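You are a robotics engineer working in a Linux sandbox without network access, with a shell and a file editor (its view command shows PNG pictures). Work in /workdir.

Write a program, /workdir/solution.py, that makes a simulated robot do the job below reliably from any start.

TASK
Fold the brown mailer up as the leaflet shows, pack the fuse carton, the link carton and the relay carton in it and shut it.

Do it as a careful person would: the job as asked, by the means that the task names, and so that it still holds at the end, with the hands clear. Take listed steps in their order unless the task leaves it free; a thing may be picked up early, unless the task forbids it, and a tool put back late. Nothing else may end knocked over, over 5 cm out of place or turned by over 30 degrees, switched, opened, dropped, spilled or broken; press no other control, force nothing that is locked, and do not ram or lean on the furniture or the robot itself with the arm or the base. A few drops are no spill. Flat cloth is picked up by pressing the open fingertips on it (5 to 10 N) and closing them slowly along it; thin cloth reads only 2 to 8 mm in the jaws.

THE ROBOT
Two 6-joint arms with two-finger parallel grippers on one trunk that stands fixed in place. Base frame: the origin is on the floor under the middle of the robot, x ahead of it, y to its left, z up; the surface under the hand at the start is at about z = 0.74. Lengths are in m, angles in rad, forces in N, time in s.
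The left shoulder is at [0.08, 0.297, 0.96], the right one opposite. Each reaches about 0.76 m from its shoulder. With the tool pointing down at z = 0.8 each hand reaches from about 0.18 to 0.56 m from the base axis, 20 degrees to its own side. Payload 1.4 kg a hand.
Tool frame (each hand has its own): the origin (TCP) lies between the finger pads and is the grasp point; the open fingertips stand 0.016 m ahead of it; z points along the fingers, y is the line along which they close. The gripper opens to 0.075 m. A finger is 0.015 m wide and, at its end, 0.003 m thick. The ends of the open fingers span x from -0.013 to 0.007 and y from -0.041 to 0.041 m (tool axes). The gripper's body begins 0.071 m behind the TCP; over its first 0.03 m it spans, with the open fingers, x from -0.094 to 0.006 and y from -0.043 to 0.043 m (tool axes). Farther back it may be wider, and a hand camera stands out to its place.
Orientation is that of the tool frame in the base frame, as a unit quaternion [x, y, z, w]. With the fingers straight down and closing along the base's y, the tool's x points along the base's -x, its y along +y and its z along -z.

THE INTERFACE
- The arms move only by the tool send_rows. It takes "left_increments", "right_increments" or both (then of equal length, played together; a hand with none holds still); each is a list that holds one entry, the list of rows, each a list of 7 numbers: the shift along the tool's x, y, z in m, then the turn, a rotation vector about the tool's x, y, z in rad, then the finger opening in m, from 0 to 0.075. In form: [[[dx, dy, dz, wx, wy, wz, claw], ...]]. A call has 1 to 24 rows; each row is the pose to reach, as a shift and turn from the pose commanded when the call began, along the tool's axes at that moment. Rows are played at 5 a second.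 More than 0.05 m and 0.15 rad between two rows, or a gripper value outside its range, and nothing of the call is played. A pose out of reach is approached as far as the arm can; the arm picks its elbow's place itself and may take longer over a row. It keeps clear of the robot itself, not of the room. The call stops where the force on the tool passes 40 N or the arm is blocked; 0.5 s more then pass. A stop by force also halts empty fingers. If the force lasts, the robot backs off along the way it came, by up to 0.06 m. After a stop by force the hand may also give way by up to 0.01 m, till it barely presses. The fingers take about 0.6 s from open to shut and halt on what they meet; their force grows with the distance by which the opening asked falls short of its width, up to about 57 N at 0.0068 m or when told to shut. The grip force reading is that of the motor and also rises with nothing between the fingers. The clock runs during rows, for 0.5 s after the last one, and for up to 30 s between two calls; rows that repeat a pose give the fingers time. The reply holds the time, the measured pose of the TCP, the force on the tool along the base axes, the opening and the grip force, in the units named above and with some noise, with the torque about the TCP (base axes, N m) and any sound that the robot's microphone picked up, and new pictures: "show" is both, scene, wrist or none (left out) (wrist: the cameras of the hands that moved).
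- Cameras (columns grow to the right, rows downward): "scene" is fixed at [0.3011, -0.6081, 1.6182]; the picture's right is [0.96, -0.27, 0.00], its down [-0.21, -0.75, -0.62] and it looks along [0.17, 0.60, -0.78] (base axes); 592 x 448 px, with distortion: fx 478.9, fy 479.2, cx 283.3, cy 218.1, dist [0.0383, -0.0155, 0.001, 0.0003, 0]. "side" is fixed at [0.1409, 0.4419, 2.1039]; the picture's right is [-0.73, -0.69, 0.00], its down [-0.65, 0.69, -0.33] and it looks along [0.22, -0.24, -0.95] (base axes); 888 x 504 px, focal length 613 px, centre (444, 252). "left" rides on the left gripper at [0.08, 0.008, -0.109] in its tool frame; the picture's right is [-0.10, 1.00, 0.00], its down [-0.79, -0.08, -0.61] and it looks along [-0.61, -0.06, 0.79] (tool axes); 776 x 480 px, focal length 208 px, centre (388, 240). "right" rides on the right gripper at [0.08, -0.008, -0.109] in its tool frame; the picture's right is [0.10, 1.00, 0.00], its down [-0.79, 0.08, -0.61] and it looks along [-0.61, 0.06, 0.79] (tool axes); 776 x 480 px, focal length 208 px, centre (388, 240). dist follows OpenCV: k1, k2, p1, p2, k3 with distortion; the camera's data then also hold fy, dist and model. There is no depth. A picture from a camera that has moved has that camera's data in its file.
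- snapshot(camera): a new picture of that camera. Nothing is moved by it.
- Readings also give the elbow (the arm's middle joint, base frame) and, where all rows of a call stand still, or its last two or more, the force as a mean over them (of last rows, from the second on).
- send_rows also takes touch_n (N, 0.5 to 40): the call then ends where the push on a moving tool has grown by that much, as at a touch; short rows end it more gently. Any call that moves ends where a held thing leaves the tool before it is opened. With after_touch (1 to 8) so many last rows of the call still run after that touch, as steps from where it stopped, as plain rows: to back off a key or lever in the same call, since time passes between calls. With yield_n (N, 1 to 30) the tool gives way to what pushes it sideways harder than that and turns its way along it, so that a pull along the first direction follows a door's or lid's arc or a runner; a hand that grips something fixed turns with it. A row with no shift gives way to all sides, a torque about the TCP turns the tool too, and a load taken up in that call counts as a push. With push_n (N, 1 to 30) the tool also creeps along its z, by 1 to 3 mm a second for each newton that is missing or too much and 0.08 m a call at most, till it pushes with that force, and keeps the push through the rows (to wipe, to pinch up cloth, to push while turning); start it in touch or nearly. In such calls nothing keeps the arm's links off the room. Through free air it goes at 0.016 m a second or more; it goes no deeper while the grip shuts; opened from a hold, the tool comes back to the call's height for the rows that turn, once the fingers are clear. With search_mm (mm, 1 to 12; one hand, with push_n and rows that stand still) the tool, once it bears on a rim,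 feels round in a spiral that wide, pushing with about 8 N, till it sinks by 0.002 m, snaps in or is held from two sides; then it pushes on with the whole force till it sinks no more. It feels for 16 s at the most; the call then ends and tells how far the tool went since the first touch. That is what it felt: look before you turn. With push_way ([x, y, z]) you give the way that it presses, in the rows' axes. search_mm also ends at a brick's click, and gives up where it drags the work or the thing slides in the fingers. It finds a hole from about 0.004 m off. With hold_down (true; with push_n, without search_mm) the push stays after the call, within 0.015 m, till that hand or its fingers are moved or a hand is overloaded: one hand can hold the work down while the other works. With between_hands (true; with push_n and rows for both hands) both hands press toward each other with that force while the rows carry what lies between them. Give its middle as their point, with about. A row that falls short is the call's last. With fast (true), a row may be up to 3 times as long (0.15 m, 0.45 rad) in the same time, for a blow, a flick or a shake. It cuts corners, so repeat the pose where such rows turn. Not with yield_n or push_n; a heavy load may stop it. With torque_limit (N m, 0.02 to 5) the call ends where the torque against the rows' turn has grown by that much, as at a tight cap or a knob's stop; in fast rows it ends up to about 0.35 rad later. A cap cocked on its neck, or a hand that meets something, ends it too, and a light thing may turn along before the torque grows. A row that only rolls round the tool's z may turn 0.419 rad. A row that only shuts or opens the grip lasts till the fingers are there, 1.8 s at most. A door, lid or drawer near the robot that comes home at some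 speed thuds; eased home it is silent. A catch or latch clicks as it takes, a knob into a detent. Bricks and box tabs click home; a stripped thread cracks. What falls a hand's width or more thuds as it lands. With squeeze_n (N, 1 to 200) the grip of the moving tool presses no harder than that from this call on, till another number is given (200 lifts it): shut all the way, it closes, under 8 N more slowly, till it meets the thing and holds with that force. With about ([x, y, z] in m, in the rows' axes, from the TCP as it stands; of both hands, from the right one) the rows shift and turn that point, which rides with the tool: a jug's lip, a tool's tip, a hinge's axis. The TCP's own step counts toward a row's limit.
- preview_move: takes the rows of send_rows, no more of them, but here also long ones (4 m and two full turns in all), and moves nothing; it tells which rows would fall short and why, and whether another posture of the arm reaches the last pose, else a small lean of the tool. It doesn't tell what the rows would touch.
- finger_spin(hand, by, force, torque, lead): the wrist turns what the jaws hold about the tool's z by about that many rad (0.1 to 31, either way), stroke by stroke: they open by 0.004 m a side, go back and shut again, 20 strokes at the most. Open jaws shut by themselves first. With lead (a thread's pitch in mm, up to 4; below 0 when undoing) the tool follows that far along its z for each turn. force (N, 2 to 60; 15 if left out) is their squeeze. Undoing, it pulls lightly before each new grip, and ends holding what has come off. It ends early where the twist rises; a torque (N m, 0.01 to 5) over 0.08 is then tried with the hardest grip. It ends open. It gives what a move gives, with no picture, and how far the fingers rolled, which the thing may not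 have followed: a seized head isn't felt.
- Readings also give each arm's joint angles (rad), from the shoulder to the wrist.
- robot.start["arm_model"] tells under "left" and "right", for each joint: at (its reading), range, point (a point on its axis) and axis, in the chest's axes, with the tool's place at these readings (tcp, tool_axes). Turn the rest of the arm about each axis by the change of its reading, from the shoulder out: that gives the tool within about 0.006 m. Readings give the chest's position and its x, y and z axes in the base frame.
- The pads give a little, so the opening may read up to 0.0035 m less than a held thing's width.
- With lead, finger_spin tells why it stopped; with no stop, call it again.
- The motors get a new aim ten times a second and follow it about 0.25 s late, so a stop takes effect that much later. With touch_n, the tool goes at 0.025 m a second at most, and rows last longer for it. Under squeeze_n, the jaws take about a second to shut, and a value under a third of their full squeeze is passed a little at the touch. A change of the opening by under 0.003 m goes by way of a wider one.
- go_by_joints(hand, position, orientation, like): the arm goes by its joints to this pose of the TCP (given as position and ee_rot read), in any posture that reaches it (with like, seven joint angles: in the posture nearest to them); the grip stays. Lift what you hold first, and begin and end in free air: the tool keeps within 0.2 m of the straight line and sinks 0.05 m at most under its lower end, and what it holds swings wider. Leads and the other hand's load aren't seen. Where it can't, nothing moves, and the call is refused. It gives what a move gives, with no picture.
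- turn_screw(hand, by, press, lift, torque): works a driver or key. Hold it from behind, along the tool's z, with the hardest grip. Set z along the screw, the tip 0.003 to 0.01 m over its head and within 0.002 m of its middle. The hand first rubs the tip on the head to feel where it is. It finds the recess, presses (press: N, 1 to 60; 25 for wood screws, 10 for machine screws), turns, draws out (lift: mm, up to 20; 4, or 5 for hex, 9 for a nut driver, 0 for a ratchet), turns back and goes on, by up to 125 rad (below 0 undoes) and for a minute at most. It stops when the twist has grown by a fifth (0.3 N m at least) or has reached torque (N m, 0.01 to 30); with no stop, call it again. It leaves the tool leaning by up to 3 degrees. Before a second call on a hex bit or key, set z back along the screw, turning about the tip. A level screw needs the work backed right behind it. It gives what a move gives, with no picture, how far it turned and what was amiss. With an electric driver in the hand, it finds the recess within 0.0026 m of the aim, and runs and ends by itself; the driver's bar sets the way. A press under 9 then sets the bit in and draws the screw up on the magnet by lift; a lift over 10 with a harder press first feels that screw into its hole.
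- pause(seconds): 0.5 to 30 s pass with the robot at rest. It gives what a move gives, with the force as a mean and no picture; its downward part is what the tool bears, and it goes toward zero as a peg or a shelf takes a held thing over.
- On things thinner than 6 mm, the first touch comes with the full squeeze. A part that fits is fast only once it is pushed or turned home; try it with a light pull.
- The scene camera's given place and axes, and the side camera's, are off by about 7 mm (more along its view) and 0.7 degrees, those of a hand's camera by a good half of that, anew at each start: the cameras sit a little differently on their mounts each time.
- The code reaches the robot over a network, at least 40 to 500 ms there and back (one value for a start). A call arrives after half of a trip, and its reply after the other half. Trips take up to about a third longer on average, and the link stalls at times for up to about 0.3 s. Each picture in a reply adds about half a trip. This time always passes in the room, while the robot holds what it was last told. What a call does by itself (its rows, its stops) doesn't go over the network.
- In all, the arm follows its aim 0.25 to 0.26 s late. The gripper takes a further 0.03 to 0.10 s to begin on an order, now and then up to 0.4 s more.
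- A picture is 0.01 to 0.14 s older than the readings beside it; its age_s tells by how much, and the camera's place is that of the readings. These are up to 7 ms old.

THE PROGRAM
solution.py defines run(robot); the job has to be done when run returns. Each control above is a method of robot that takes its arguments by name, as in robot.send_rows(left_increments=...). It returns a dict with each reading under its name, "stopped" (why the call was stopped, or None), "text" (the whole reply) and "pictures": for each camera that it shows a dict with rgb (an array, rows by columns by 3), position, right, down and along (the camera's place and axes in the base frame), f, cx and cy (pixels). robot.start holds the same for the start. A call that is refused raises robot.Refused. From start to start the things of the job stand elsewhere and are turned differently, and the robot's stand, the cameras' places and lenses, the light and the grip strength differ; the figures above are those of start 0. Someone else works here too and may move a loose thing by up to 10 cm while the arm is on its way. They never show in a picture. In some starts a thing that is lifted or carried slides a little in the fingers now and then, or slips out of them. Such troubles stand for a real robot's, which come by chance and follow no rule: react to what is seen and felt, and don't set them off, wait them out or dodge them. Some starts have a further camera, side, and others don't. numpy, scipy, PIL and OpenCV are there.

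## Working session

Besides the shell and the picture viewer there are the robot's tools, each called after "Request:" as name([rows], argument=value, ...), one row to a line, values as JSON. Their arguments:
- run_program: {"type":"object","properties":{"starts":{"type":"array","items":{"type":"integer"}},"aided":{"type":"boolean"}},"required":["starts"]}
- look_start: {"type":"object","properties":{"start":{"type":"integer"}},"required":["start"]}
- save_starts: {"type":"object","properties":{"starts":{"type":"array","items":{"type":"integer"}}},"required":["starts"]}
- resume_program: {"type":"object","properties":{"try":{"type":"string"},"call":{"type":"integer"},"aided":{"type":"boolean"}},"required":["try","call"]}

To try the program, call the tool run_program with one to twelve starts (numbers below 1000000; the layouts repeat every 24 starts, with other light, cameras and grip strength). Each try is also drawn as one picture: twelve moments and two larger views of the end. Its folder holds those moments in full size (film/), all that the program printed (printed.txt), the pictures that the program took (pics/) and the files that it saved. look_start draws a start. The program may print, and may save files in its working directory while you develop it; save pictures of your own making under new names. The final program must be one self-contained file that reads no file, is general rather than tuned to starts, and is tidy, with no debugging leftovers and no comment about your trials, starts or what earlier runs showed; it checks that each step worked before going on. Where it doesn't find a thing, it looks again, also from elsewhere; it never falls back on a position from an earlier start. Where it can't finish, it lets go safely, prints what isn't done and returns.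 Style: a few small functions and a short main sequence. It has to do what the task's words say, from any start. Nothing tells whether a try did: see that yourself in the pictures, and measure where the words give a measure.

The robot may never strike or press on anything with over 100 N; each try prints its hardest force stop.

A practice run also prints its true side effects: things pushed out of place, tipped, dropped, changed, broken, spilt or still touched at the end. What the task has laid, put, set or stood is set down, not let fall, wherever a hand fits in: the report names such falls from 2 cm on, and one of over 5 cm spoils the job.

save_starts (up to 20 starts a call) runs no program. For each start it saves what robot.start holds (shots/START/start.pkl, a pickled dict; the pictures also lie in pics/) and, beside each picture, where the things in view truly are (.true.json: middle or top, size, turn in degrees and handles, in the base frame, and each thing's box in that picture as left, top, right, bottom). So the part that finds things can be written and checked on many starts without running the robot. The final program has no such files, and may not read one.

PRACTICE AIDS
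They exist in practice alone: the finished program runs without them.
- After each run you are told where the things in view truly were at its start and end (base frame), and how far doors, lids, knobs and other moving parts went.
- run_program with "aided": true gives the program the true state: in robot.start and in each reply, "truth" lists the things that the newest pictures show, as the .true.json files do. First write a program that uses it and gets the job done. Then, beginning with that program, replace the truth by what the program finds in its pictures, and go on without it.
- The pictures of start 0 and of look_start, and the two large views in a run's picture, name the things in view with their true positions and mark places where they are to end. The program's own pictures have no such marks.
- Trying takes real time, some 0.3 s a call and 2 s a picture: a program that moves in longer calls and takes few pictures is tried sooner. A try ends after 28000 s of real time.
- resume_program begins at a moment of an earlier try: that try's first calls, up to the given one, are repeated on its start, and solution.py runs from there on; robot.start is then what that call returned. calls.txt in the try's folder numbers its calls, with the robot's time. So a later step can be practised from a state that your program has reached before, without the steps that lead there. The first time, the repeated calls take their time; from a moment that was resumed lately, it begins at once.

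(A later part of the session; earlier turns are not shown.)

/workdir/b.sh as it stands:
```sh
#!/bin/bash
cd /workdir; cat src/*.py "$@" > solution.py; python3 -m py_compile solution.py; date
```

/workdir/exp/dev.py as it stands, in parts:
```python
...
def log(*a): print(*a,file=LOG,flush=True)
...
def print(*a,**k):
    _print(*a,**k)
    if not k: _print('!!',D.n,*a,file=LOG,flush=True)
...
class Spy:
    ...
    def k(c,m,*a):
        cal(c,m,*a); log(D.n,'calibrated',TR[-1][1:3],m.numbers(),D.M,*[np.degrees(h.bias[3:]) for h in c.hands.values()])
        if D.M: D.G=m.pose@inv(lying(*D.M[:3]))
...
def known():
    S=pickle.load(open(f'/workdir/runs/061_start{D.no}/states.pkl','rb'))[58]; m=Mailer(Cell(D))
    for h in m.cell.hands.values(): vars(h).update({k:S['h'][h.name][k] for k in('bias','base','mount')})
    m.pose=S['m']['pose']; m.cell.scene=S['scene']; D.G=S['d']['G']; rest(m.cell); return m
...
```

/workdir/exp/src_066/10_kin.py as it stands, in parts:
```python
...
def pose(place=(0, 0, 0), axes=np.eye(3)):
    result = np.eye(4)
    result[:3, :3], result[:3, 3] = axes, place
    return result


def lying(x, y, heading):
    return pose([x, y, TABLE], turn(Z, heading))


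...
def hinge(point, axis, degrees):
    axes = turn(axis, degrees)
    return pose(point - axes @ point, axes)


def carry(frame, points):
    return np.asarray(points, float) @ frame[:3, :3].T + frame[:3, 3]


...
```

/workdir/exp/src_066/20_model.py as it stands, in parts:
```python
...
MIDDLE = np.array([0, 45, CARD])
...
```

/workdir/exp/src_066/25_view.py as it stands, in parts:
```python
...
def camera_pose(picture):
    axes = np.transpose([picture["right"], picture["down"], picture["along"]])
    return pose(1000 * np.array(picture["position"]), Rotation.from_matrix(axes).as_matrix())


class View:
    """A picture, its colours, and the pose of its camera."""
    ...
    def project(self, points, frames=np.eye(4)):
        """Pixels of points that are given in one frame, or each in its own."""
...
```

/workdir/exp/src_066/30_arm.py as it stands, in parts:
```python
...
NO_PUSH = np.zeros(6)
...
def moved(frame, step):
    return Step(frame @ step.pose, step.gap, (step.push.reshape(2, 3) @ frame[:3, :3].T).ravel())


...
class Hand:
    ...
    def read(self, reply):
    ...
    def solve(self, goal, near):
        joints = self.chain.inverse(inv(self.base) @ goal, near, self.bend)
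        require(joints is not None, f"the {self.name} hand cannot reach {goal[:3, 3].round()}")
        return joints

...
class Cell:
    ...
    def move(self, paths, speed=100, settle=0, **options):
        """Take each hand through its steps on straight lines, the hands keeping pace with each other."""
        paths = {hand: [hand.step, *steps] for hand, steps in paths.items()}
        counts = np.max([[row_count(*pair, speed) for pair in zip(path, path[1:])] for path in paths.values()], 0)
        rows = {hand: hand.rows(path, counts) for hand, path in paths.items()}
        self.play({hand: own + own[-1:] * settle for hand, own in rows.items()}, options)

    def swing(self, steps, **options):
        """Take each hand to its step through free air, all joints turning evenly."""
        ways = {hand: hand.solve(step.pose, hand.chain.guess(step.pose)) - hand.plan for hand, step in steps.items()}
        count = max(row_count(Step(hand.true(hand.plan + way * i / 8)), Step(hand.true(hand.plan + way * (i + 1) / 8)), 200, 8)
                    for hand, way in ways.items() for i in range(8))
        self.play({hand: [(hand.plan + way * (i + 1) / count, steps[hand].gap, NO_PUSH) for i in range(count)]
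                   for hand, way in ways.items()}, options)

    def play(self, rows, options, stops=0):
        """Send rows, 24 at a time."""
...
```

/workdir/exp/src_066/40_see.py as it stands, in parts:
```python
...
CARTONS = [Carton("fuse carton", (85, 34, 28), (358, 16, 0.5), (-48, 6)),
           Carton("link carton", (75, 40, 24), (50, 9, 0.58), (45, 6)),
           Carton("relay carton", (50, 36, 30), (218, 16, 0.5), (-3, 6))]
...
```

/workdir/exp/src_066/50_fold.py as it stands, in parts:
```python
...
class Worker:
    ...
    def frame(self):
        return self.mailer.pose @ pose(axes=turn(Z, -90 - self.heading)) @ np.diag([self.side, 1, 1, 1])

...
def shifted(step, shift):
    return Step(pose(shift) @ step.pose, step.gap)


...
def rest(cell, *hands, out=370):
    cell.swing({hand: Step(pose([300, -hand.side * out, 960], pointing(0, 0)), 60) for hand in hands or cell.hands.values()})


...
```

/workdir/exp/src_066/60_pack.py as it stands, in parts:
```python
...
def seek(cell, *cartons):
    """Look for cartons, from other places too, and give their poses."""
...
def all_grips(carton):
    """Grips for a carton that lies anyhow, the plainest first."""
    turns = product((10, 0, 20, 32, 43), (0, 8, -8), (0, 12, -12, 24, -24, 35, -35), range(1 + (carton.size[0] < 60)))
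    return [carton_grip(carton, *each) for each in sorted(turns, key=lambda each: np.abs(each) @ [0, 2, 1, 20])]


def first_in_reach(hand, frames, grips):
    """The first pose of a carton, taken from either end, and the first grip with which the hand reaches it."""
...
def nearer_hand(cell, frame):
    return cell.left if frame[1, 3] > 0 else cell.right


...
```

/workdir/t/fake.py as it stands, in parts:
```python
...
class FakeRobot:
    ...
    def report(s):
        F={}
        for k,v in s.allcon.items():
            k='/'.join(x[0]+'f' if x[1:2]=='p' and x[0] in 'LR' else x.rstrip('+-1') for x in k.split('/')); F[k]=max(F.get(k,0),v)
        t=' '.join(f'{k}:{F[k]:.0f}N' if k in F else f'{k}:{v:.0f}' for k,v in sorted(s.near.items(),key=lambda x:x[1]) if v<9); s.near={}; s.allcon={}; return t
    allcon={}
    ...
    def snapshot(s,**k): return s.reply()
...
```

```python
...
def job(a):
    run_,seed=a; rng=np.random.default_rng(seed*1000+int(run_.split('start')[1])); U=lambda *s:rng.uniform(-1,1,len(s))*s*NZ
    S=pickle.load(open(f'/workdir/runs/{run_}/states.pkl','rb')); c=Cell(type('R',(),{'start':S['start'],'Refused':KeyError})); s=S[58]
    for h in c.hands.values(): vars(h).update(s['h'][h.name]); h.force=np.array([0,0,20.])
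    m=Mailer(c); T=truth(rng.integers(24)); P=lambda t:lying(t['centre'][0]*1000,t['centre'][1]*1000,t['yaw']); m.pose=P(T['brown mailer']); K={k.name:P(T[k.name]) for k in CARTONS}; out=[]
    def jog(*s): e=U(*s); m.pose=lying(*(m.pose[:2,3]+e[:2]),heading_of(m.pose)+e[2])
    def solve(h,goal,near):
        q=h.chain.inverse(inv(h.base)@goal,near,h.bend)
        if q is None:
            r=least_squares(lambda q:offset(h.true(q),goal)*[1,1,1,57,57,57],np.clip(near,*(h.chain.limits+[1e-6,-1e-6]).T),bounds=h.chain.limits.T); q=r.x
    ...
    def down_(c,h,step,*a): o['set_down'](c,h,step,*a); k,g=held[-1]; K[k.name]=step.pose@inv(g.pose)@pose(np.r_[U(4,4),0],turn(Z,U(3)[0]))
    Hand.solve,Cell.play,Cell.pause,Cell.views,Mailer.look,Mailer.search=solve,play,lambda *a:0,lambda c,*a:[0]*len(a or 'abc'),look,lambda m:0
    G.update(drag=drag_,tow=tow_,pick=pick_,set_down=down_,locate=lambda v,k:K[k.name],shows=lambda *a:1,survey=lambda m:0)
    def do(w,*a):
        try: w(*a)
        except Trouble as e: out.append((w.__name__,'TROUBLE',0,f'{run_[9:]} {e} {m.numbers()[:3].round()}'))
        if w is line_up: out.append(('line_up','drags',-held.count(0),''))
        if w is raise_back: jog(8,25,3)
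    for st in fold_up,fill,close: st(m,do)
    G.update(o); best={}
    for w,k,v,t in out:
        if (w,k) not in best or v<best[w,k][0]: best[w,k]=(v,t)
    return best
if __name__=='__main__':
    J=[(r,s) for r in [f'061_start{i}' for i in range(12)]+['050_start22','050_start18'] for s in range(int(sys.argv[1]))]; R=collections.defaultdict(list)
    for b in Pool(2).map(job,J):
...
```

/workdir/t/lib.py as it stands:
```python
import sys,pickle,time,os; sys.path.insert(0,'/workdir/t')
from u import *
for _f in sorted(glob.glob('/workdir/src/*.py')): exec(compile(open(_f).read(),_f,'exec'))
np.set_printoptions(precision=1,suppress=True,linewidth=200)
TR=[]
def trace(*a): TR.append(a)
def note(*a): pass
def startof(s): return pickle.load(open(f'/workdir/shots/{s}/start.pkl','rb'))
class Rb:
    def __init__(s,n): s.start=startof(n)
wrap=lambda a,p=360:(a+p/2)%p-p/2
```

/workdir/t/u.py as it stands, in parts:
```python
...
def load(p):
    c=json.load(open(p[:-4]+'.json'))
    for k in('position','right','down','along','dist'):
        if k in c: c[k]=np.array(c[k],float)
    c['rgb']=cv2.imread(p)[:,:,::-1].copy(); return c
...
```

```bash
cd /workdir; cat > exp/e2.py <<'E'
def go():
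    m=known(); c=m.cell; k=CARTONS[0]; frame,=seek(c,k); h=nearer_hand(c,frame); frame,grip=first_in_reach(h,[frame],all_grips(k))
    def where(): D.snapshot(camera=h.name); q=D.K[k.name]; return carry(inv(frame)@D.G,(q[0],q[1],740))
    up=np.linspace(1,60,13)[1:]
    tests={'ramp':np.r_[up,up[::-1]-4],'ramp moving':np.r_[up,up[::-1]-4],'stairs moving':np.repeat([15,30,45,60,45,30,15,1],3),'fine moving':np.r_[up,up[::-1]-4]/2+.5,'wing moving':np.r_[21,21,21,21+50*np.sin(np.radians(np.arange(1,16)*7)),[1]*6],'ramp2 moving':np.r_[up,up[::-1]-4]}
    for i,(name,gaps) in enumerate(tests.items()):
        p=where(); s=(-1)**i; st=moved(frame@pose(p*[1,1,0]-s*25*Y),grip)._replace(gap=1)
        c.swing({h:shifted(st,60*Z)}); c.move({h:[st]}); p=where()
        rows=[(h.solve(shifted(st,(8*np.sin(j/23*2*np.pi) if 'moving' in name else 0)*frame[:3,0]).pose,h.plan),g,NO_PUSH) for j,g in enumerate(gaps)]
        t=D.clock; c.play({h:rows},dict(squeeze_n=200) if i==5 else {}); log(name,'%.1fs'%(D.clock-t),'max',max(gaps),'moved',(where()-p).round(),h.opening)
        c.move({h:[shifted(st,60*Z)]})
E
./b.sh exp/dev.py exp/e2.py
```

```text
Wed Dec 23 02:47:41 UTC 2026
```

Request:
run_program(starts=[4], aided=true)

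```text
start 4: the program ran to its end; ended at 80 s after 42 calls; force stops 0; side effects: none; picture: runs/067_start4/film.png
truly, at the start (base frame, m): brown mailer middle [0.526, -0.055, 0.741], turned 145.0 degrees; fuse carton middle [0.503, 0.199, 0.754], turned -69.0 degrees; brown mailer inside top [0.524, -0.058, 0.743], turned 145.0 degrees; link carton middle [0.604, -0.403, 0.752], turned 178.0 degrees; relay carton middle [0.351, 0.305, 0.755], turned -78.0 degrees; brown mailer right lid wing middle [0.328, -0.135, 0.741], turned to 0.0 degrees (shut 90.0, open 0.0); brown mailer right inner wall middle [0.36, 0.064, 0.741], turned to 0.0 degrees (shut 90.0, open 0.0); brown mailer right wall top middle [0.388, 0.044, 0.741], turned to 0.0 degrees (shut 90.0, open 0.0); brown mailer right back ear middle [0.372, -0.054, 0.741], turned to 0.0 degrees (shut 90.0, open 0.0); brown mailer right front ear middle [0.475, 0.091, 0.741], turned to -0.0 degrees (shut 90.0, open 0.0); brown mailer right outer wall middle [0.416, 0.024, 0.741], turned to -0.0 degrees (shut 90.0, open 0.0); brown mailer lid middle [0.422, -0.201, 0.741], turned to -0.0 degrees (shut 90.0, open 0.0); brown mailer tuck flap middle [0.373, -0.27, 0.741], turned to -0.0 degrees (shut 90.0, open 0.0); brown mailer back wall middle [0.474, -0.128, 0.741], turned to -0.0 degrees (shut 90.0, open 0.0); brown mailer left lid wing middle [0.516, -0.268, 0.741], turned to 0.0 degrees (shut 90.0, open 0.0); brown mailer front wall middle [0.579, 0.019, 0.741], turned to 0.0 degrees (shut 90.0, open 0.0)
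truly, at the end (base frame, m): brown mailer middle [0.526, -0.055, 0.741], turned 145.0 degrees; fuse carton middle [0.553, 0.214, 0.754], turned -72.0 degrees; brown mailer inside top [0.524, -0.058, 0.743], turned 145.0 degrees; link carton middle [0.604, -0.403, 0.752], turned 178.0 degrees; relay carton middle [0.351, 0.305, 0.755], turned -78.0 degrees; brown mailer right front ear middle [0.475, 0.091, 0.741], turned to -0.0 degrees (shut 90.0, open 0.0); brown mailer right wall top middle [0.388, 0.044, 0.741], turned to 0.0 degrees (shut 90.0, open 0.0); brown mailer right inner wall middle [0.36, 0.064, 0.741], turned to 0.0 degrees (shut 90.0, open 0.0); brown mailer right outer wall middle [0.416, 0.024, 0.741], turned to -0.0 degrees (shut 90.0, open 0.0); brown mailer front wall middle [0.579, 0.019, 0.741], turned to 0.0 degrees (shut 90.0, open 0.0); brown mailer tuck flap middle [0.373, -0.27, 0.741], turned to -0.0 degrees (shut 90.0, open 0.0); brown mailer right back ear middle [0.372, -0.054, 0.741], turned to 0.0 degrees (shut 90.0, open 0.0); brown mailer lid middle [0.422, -0.201, 0.741], turned to -0.0 degrees (shut 90.0, open 0.0); brown mailer left front ear middle [0.681, -0.055, 0.741], turned to -0.0 degrees (shut 90.0, open 0.0); brown mailer left lid wing middle [0.516, -0.268, 0.741], turned to 0.0 degrees (shut 90.0, open 0.0); brown mailer right lid wing middle [0.328, -0.135, 0.741], turned to 0.0 degrees (shut 90.0, open 0.0)
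truly, parts that move: brown mailer right lid wing turns from 90 (shut) to 0 (open) degrees: 0 at the start, 0 to 0 on the way, 0 at the end; brown mailer right inner wall turns from 90 (shut) to 0 (open) degrees: 0 at the start, 0 to 0 on the way, 0 at the end; brown mailer right wall top turns from 90 (shut) to 0 (open) degrees: 0 at the start, 0 to 0 on the way, 0 at the end; brown mailer right back ear turns from 90 (shut) to 0 (open) degrees: 0 at the start, 0 to 0 on the way, 0 at the end; brown mailer right front ear turns from 90 (shut) to 0 (open) degrees: -0 at the start, -0 to -0 on the way, -0 at the end; brown mailer right outer wall turns from 90 (shut) to 0 (open) degrees: -0 at the start, -0 to -0 on the way, -0 at the end; brown mailer lid turns from 90 (shut) to 0 (open) degrees: -0 at the start, -0 to -0 on the way, -0 at the end; brown mailer tuck flap turns from 90 (shut) to 0 (open) degrees: -0 at the start, -0 to -0 on the way, -0 at the end
```

```bash
cd /workdir; cut -c1-150 runs/067_start4/log.txt
```

```text
6    locate fuse  3 (503, 199, 754, -69, 0) [-1. -1. -0.]
ramp 8.1s max 60.0 moved [-0. 28.  0.] 10.7
ramp moving 7.2s max 60.0 moved [  1. -27.   0.] 1.6
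stairs moving 7.2s max 60 moved [ 2. 29.  0.] 0.0
fine moving 7.0s max 30.5 moved [ -1. -13.   0.] 0.0
wing moving 7.3s max 70.99238475781956 moved [ 1. 35.  0.] 0.0
TROUBLE the left hand cannot reach [575. 227. 829.]
END 42 79s real 84s (526, -55, 145, 0) {'fuse carton': (553, 214, 754, -72, 0), 'link carton': (604, -403, 752, 178, 0), 'relay carton': (351, 305, 75
```

```bash
cd /workdir; cat > /tmp/a.py <<'E'
exec(open('/workdir/t/lib.py').read())
out=[]
for r,n in[('066_start28',546),('066_start34',521),('066_start33',558),('066_start29',545)]:
    R=pickle.load(open(f'runs/{r}/rec.pkl','rb')); p=[x for x in R if x['n']==n][0]['pics']['scene']; v=View(p,camera_pose(p)); u,w=v.project(np.array([480.,0,880])).astype(int)
    out.append(cv2.resize(p['rgb'][max(0,w-70):w+70,u-70:u+70,::-1],(480,480),interpolation=cv2.INTER_CUBIC))
cv2.imwrite('v/a.jpg',np.vstack([np.hstack(out[:2]),np.hstack(out[2:])]))
E
python3 /tmp/a.py; grep -A1 -E "^ *543\b" runs/066_start28/calls.txt | cut -c1-600
```

```text
543 1015.6 s send_rows
544 1016.5 s send_rows
```

View /workdir/v/a.jpg

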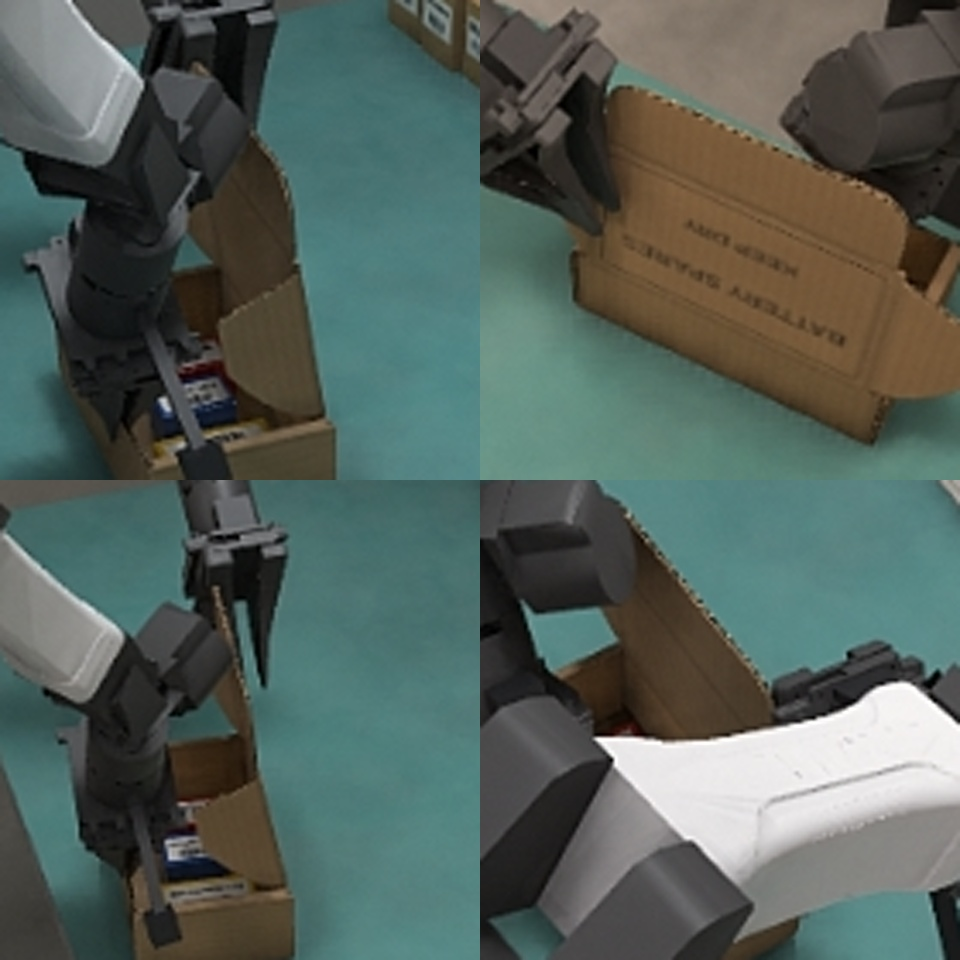

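```bash
cd /workdir; cat > exp/e2.py <<'E'
def go():
    m=known(); c=m.cell; k=CARTONS[0]; frame,=seek(c,k); h=nearer_hand(c,frame); frame,grip=first_in_reach(h,[frame],all_grips(k))
    def where(): D.snapshot(camera=h.name); q=D.K[k.name]; return carry(inv(frame)@D.G,(q[0],q[1],740))
    W=np.r_[21,21,21,21+50*np.sin(np.radians(np.arange(1,22)*7))]
    tests=[(6,0,0),(10,0,0),(14,0,0),(6,200,0),(10,200,0),(14,200,0),(10,200,6),(14,200,6),(10,25,0)]
    for i,(n,sq,F) in enumerate(tests):
        p=where(); s=-1 if p[1]>-25 else 1; st=moved(frame@pose(p*[1,1,0]-s*23*Y-(12 if F else 0)*Z),grip)._replace(gap=1)
        c.swing({h:shifted(st,50*Z)._replace(gap=30)},**(dict(squeeze_n=sq) if sq else {})); c.move({h:[shifted(st,50*Z)]*4+[st]}); p=where()
        rows=[(h.solve(shifted(st,8*np.sin(j/23*2*np.pi)*frame[:3,0]+(j>=n)*45*Z).pose,h.plan),g,np.r_[-F*Z*(j<n),0,0,0]) for j,g in enumerate(W)]
        t=D.clock; c.play({h:rows},{}); log(n,sq,F,'%.1fs'%(D.clock-t),'gap/2',W[n-1]//2,'moved',(where()-p).round(),h.opening,W[-1].round())
E
./b.sh exp/dev.py exp/e2.py
```

```text
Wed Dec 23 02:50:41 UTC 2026
```

Request:
run_program(starts=[4], aided=true)

```text
start 4: the program crashed; ended at 105 s after 53 calls; force stops 0; side effects: none; picture: runs/068_start4/film.png
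truly, at the start (base frame, m): brown mailer middle [0.526, -0.055, 0.741], turned 145.0 degrees; fuse carton middle [0.503, 0.199, 0.754], turned -69.0 degrees; brown mailer inside top [0.524, -0.058, 0.743], turned 145.0 degrees; link carton middle [0.604, -0.403, 0.752], turned 178.0 degrees; relay carton middle [0.351, 0.305, 0.755], turned -78.0 degrees; brown mailer right lid wing middle [0.328, -0.135, 0.741], turned to 0.0 degrees (shut 90.0, open 0.0); brown mailer right inner wall middle [0.36, 0.064, 0.741], turned to 0.0 degrees (shut 90.0, open 0.0); brown mailer right wall top middle [0.388, 0.044, 0.741], turned to 0.0 degrees (shut 90.0, open 0.0); brown mailer right back ear middle [0.372, -0.054, 0.741], turned to 0.0 degrees (shut 90.0, open 0.0); brown mailer right front ear middle [0.475, 0.091, 0.741], turned to -0.0 degrees (shut 90.0, open 0.0); brown mailer right outer wall middle [0.416, 0.024, 0.741], turned to -0.0 degrees (shut 90.0, open 0.0); brown mailer lid middle [0.422, -0.201, 0.741], turned to -0.0 degrees (shut 90.0, open 0.0); brown mailer tuck flap middle [0.373, -0.27, 0.741], turned to -0.0 degrees (shut 90.0, open 0.0); brown mailer back wall middle [0.474, -0.128, 0.741], turned to -0.0 degrees (shut 90.0, open 0.0); brown mailer left lid wing middle [0.516, -0.268, 0.741], turned to 0.0 degrees (shut 90.0, open 0.0); brown mailer front wall middle [0.579, 0.019, 0.741], turned to 0.0 degrees (shut 90.0, open 0.0)
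truly, at the end (base frame, m): brown mailer middle [0.526, -0.055, 0.741], turned 145.0 degrees; fuse carton middle [0.491, 0.186, 0.754], turned -70.0 degrees; brown mailer inside top [0.524, -0.058, 0.743], turned 145.0 degrees; link carton middle [0.604, -0.403, 0.752], turned 178.0 degrees; relay carton middle [0.351, 0.305, 0.755], turned -78.0 degrees; brown mailer right front ear middle [0.475, 0.091, 0.741], turned to -0.0 degrees (shut 90.0, open 0.0); brown mailer front wall middle [0.579, 0.019, 0.741], turned to 0.0 degrees (shut 90.0, open 0.0); brown mailer right wall top middle [0.388, 0.044, 0.741], turned to 0.0 degrees (shut 90.0, open 0.0); brown mailer right outer wall middle [0.416, 0.024, 0.741], turned to -0.0 degrees (shut 90.0, open 0.0); brown mailer right inner wall middle [0.36, 0.064, 0.741], turned to 0.0 degrees (shut 90.0, open 0.0); brown mailer tuck flap middle [0.373, -0.27, 0.741], turned to -0.0 degrees (shut 90.0, open 0.0); brown mailer right back ear middle [0.372, -0.054, 0.741], turned to 0.0 degrees (shut 90.0, open 0.0); brown mailer lid middle [0.422, -0.201, 0.741], turned to -0.0 degrees (shut 90.0, open 0.0); brown mailer left front ear middle [0.681, -0.055, 0.741], turned to -0.0 degrees (shut 90.0, open 0.0); brown mailer left lid wing middle [0.516, -0.268, 0.741], turned to 0.0 degrees (shut 90.0, open 0.0); brown mailer right lid wing middle [0.328, -0.135, 0.741], turned to 0.0 degrees (shut 90.0, open 0.0)
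truly, parts that move: brown mailer right lid wing turns from 90 (shut) to 0 (open) degrees: 0 at the start, 0 to 0 on the way, 0 at the end; brown mailer right inner wall turns from 90 (shut) to 0 (open) degrees: 0 at the start, 0 to 0 on the way, 0 at the end; brown mailer right wall top turns from 90 (shut) to 0 (open) degrees: 0 at the start, 0 to 0 on the way, 0 at the end; brown mailer right back ear turns from 90 (shut) to 0 (open) degrees: 0 at the start, 0 to 0 on the way, 0 at the end; brown mailer right front ear turns from 90 (shut) to 0 (open) degrees: -0 at the start, -0 to -0 on the way, -0 at the end; brown mailer right outer wall turns from 90 (shut) to 0 (open) degrees: -0 at the start, -0 to -0 on the way, -0 at the end; brown mailer lid turns from 90 (shut) to 0 (open) degrees: -0 at the start, -0 to -0 on the way, -0 at the end; brown mailer tuck flap turns from 90 (shut) to 0 (open) degrees: -0 at the start, -0 to -0 on the way, -0 at the end
Traceback (most recent call last):
  File "solution.py", line 1387, in run
    try: go()
         ~~^^
  File "solution.py", line 1402, in go
    t=D.clock; c.play({h:rows},{}); log(n,sq,F,'%.1fs'%(D.clock-t),'gap/2',W[n-1]//2,'moved',(where()-p).round(),h.opening,W[-1].round())
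               ~~~~~~^^^^^^^^^^^^^
  File "solution.py", line 422, in play
    self.take(self.robot.send_rows(
              ~~~~~~~~~~~~~~~~~~~~^
  File "solution.py", line 1326, in call
    s.keep(); r=getattr(s.r,name)(**k); s.n+=1; s.see(r); s.clock=r.get('clock',s.clock)
                ~~~~~~~~~~~~~~~~~^^^^^
Refused: row 15 steps farther than a row can; nothing moved
```

```bash
cd /workdir; cut -c1-150 runs/068_start4/log.txt
```

```text
6    locate fuse  3 (503, 199, 754, -69, 0) [-1. -1. -0.]
6 0 0 7.1s gap/2 19.0 moved [  2. -21.   0.] 47.9 48.0
10 0 0 7.0s gap/2 29.0 moved [  1. -29.   0.] 48.2 48.0
14 0 0 7.2s gap/2 34.0 moved [-0. 35.  0.] 47.800000000000004 48.0
6 200 0 7.3s gap/2 19.0 moved [  3. -20.   0.] 47.6 48.0
10 200 0 7.4s gap/2 29.0 moved [ 2. 33.  0.] 48.2 48.0
14 200 0 7.3s gap/2 34.0 moved [  1. -35.   0.] 47.9 48.0
10 200 6 7.0s gap/2 29.0 moved [ 1. 19.  0.] 48.599999999999994 48.0
END 52 104s real 154s (526, -55, 145, 0) {'fuse carton': (491, 186, 754, -70, 0), 'link carton': (604, -403, 752, 178, 0), 'relay carton': (351, 305, 
```

```bash
cd /workdir; cat > /tmp/g2.py <<'E'
s=open('/workdir/t/ghost.py').read()
s=s.replace("run_,seed=a;","run_,seed,(gx,gy,gd)=a;").replace("for st in fold_up,fill,close: st(m,do)","side=1-2*seed; rest(c); m.pose=lying(gx,-side*(45+gy),90-90*side)@hinge(MIDDLE,Z,gd*side); do(raise_front,m,side)").split("if __name__")[0]
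exec(s)
RS=[f'061_start{i}' for i in (0,1,3,5,8,10,11)]
def cellv(g):
    o={}
    for r in RS:
        for sd in(0,1):
            for (w,k),v in job((r,sd,g)).items():
                if k in('MISS','beam','ROW','TROUBLE'): o[k[0]+w.split(':')[-1]]=min(o.get(k[0]+w.split(':')[-1],99),v[0])
    return ','.join(f'{k}:{v:.0f}' for k,v in sorted(o.items(),key=lambda x:x[1])[:2]) or '.'
P=Pool(2)
for x in(350,365,385,415,430):
    for y in(-25,0,25): print(x,y,' | '.join(P.map(cellv,[(x,y,d) for d in(-8,-2,15,30,38)])))
E
python3 /tmp/g2.py
```

```text
350 -25 b222:20,b223:24 | . | . | . | .
350 0 b222:20,b223:24 | . | . | . | .
350 25 b222:20,b223:24 | . | . | . | .
365 -25 . | . | . | . | .
365 0 . | . | . | . | .
365 25 . | . | . | . | .
385 -25 . | . | . | . | .
385 0 . | . | . | . | .
385 25 . | . | . | . | .
415 -25 . | . | . | . | M203:-0,M188:-0
415 0 . | . | . | . | .
415 25 . | . | . | . | .
430 -25 . | . | . | . | M203:-3,M188:-3
430 0 . | . | . | . | M203:-1,M188:-1
430 25 . | . | . | . | M222:-1,M223:-1
```

```bash
cd /workdir && ls && wc -l src/* && cat src/70_shut.py && cat src/90_main.py
```

```text
__pycache__
b.sh
exp
f.sh
log.txt
pics
runs
shots
solution.py
src
start0
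t
v
  104 src/10_kin.py
   47 src/20_model.py
  123 src/25_view.py
  168 src/30_arm.py
  122 src/40_see.py
  443 src/50_fold.py
  102 src/60_pack.py
  112 src/70_shut.py
   70 src/90_main.py
 1291 total


def on_wing(angles, angle, spot):
    _, crease, axis, _ = PANELS["wing", 1]
    return carry(panel_frames(angles)["lid"] @ hinge(crease, axis, angle), spot)


def break_wing(worker):
    """A push on the wing would only bend the lid: pinch the wing and twist it till its crease gives."""
    def pinched(angle, gap=0, angles={"back": 90}):
        return touch(on_wing(angles, angle, (119, 192, CARD / 2)), pointing(174 - angle, 58), 16 * Z, gap)

    ready = pinched(0, 60, worker.mailer.angles)
    worker.move(shifted(ready, 55 * X), ready, pinched(0, 30), speed=60)
    worker.pinch(pinched(0))
    worker.move(*[pinched(angle) for angle in arc(0, 45)], speed=60)
    note(" twisted")
    worker.move(pinched(30), pinched(15), speed=60)
    let_go(worker, 30, 65)


def fold_wing(worker):
    """One finger leads the wing round, the other stays behind the lid, till they pinch it almost flat."""
    angles, wing = worker.mailer.angles, ("wing", worker.side)

    def astride(angle, clear=5, behind=26):
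        tip = on_wing(angles, angle, (136, 192, -clear))
        gap = np.clip(on_wing(angles, 0, (0, 192, -behind))[1] - tip[1], 1, 75)
        return touch(tip, turn(X, 9 - angle / 13) @ pointing(180, 60), (0, gap / 2, 16), gap)

    hold_front(worker.other)
    worker.approach(shifted(astride(0, 30), [70, -25, 50]))
    if angles[wing] < 12:
        break_wing(worker)
    worker.move(shifted(astride(0, 30), 40 * X), astride(0, 30))
    work_crease(worker, [astride(angle) for angle in arc(0, 160)] + [astride(164, 0, 0)], 10, speed=50)
    worker.move(*[astride(angle) for angle in arc(160, 75)], speed=50)
    worker.shift([50, -65, 20])
    worker.look_down({wing: 97})
    require(angles[wing] > 75, "the wing has sprung back")


def fold_tuck(worker):
    """Crease the tuck flap, with the lid leant back to suit the wrist."""
    steps = [tuck_grip({"back": 88, "lid": lid, "tuck": tuck}, force=2) for lid, tuck in np.linspace((0, 12), (-30, 108), 14)]
    hold_front(worker.other)
    pinch_tuck(worker)
    worker.move(*steps, speed=70)
    note(" tuck bent")
    worker.check_pinch()
    worker.move(tuck_grip({"back": 88, "lid": -15, "tuck": 84}), tuck_grip({"back": 88, "tuck": 58}), speed=70)
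    let_go(worker, 40, 60)
    worker.mailer.angles.update(lid=-6, tuck=58)


def hold_side(worker):
    """Take the outer edge of a side wall's top between the fingertips and press it down, clear of the lid's way."""
    def at_edge(out, up, force=0):
        return touch(np.array([99 + out, -25, 66 + up]), leaning(42, 20), (6, 4.5, 16), 9, -force * (Z + X / 8))

    worker.approach(at_edge(60, 50))
    worker.move(at_edge(25, 8), speed=60)
    worker.move(at_edge(6, 3.5), at_edge(-3, 3), at_edge(-3, 0), at_edge(-3, 0, 16), speed=20, settle=2)
    note("holds", worker.hand.name)
    require(worker.hand.lag < 12, "the fingers have slid off the side wall")


def square_back(worker):
    """Draw the back wall upright, so that the shut lid reaches the front wall."""
    def behind(clear, force=0):
        return touch(np.array([-10, 63 + clear, 54]), pointing(173, 33), 16 * Z, 0, -force * Y)

    worker.move(shifted(behind(18), 35 * Z), behind(18), speed=60)
    worker.move(behind(4), behind(0, 9), speed=20, settle=3)
    note(" squared")
    worker.move(behind(10), speed=40)


def shut(worker):
    """Draw the lid forward, take its corner between the fingers so that the tuck flap curls in, and press it home."""
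    angles = worker.mailer.angles

    def astride(lid, depth, nod, tilt, gap, back, down):
        """The far finger's tip on the lid, so deep behind the tuck flap's crease, pushing back and down."""
        spot = carry(panel_frames({"back": 90, "lid": lid})["lid"], (15, 236.2 - depth, 0))
        return touch(spot, turn(X, nod) @ pointing(180, tilt), (6, -gap / 2, 16), gap, back * Y - down * Z)

    def lead(*stages):
        for pair in zip(stages, stages[1:]):
            worker.move(*through(astride, *pair), speed=40)
            note(f" lead {pair[1][:3]}")

    start = angles["lid"] + 1.5 * (angles["back"] - 90) - 16, 12, 8, 46, 1, 0, 0
    tucked = 82, 36, 20, 27, 38, 1, 2
    release(worker.mailer)
    hold_side(worker.other)
    worker.approach(shifted(astride(*start), [130, 0, 25]))
    worker.move(shifted(astride(*start), 25 * Z), astride(*start), speed=60)
    lead(start, (47, 12, -5, 48, 1, 0, 0), (48, 14, -5, 48, 52, 0, 0), (50, 26, 19, 46, 50, 1, 1.5), (53, 36, 28, 39, 42, 2, 2.5),
         (71, 37, 44, 29, 42, 2.5, 2), tucked)
    require(worker.hand.lag < 10, "the tuck flap has caught on something")
    lead(tucked, (87, 34, 0, 25, 38, 0, 2), (90, 34, -3, 25, 38, -1, 8))
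    note("pressed", worker.hand.name)
    worker.cell.pause(20)
    worker.shift(25 * Z, speed=60)
    square_back(worker)
    for each in worker, worker.other:
        each.shift(30 * Z, [70, -20, 90], speed=60)
    rest(worker.cell)
    worker.mailer.look(expect={"back": 90, "lid": 90, "tuck": 90})
    note("shut")
    require(angles["lid"] > 72, "the lid has come up again")


def withdraw(cell, hand):
    """Put back a carton that the hand carries, let go of anything else, and back out of the work."""
    if hand.berth and hand.opening > 15:
        cell.move({hand: [shifted(hand.step, (hand.berth.pose[2, 3] + 79 - hand.step.pose[2, 3]) * Z)]})
        set_down(cell, hand, hand.berth, 79, 20)
    here, hand.berth = Step(hand.step.pose, min(75, hand.opening + 20)), None
    if here.pose[2, 3] < 940 or here.pose[0, 3] > 340:
        out = shifted(here, -60 * here.pose[:3, 2])
        for step in here, out, shifted(out, [0, -40 * hand.side, max(0, 870 - out.pose[2, 3])]):
            cell.move({hand: [step]}, speed=60, settle=1, squeeze_n=200)


def attempt(mailer, work, *arguments):
    """Do a piece of work; where it goes wrong, back off, look for the mailer and begin again."""
    cell = mailer.cell
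    for number in range(4):
        try:
            if number and work is not survey:
                mailer.search()
            return work(*arguments)
        except (Trouble, cell.robot.Refused) as trouble:
            print(f"{work.__name__}: {trouble}")
        mailer.holder = None
        for hand, move in product(cell.hands.values(), (withdraw, rest)):
            with suppress(Trouble, cell.robot.Refused):
                move(cell, hand)
    raise Trouble(f"{work.__name__} keeps going wrong")


def fold_up(mailer, do):
    do(survey, mailer)
    for carton in CARTONS:
        do(park, mailer, carton)
    side = 1 if abs(heading_of(mailer.pose)) < 90 else -1
    first, second = Worker(mailer, side), Worker(mailer, -side)
    do(line_up, mailer, side)
    do(raise_front, mailer, side)
    do(raise_back, mailer, -side)
    do(face_robot, second)
    for worker, name in product((first, second), ("back ear", "front ear")):
        do(fold_ear, worker, name)
    for worker in second, first:
        do(roll_side, worker)


def fill(mailer, do):
    for carton in CARTONS:
        do(pack, mailer, carton)


def close(mailer, do):
    left, right = Worker(mailer, -1), Worker(mailer, 1)
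    do(fold_wing, right)
    do(fold_wing, left)
    do(fold_tuck, left)
    do(shut, left)


def run(robot):
    mailer = Mailer(Cell(robot))
    stages = {"folding the mailer up": fold_up, "packing the cartons": fill, "shutting the mailer": close}
    for done, stage in enumerate(stages.values()):
        try:
            stage(mailer, partial(attempt, mailer))
        except Trouble as trouble:
            print(f"Stopped, as {trouble}. Not done: {', '.join(list(stages)[done:])}.")
            return
    print("The mailer is folded, packed and shut.")
```

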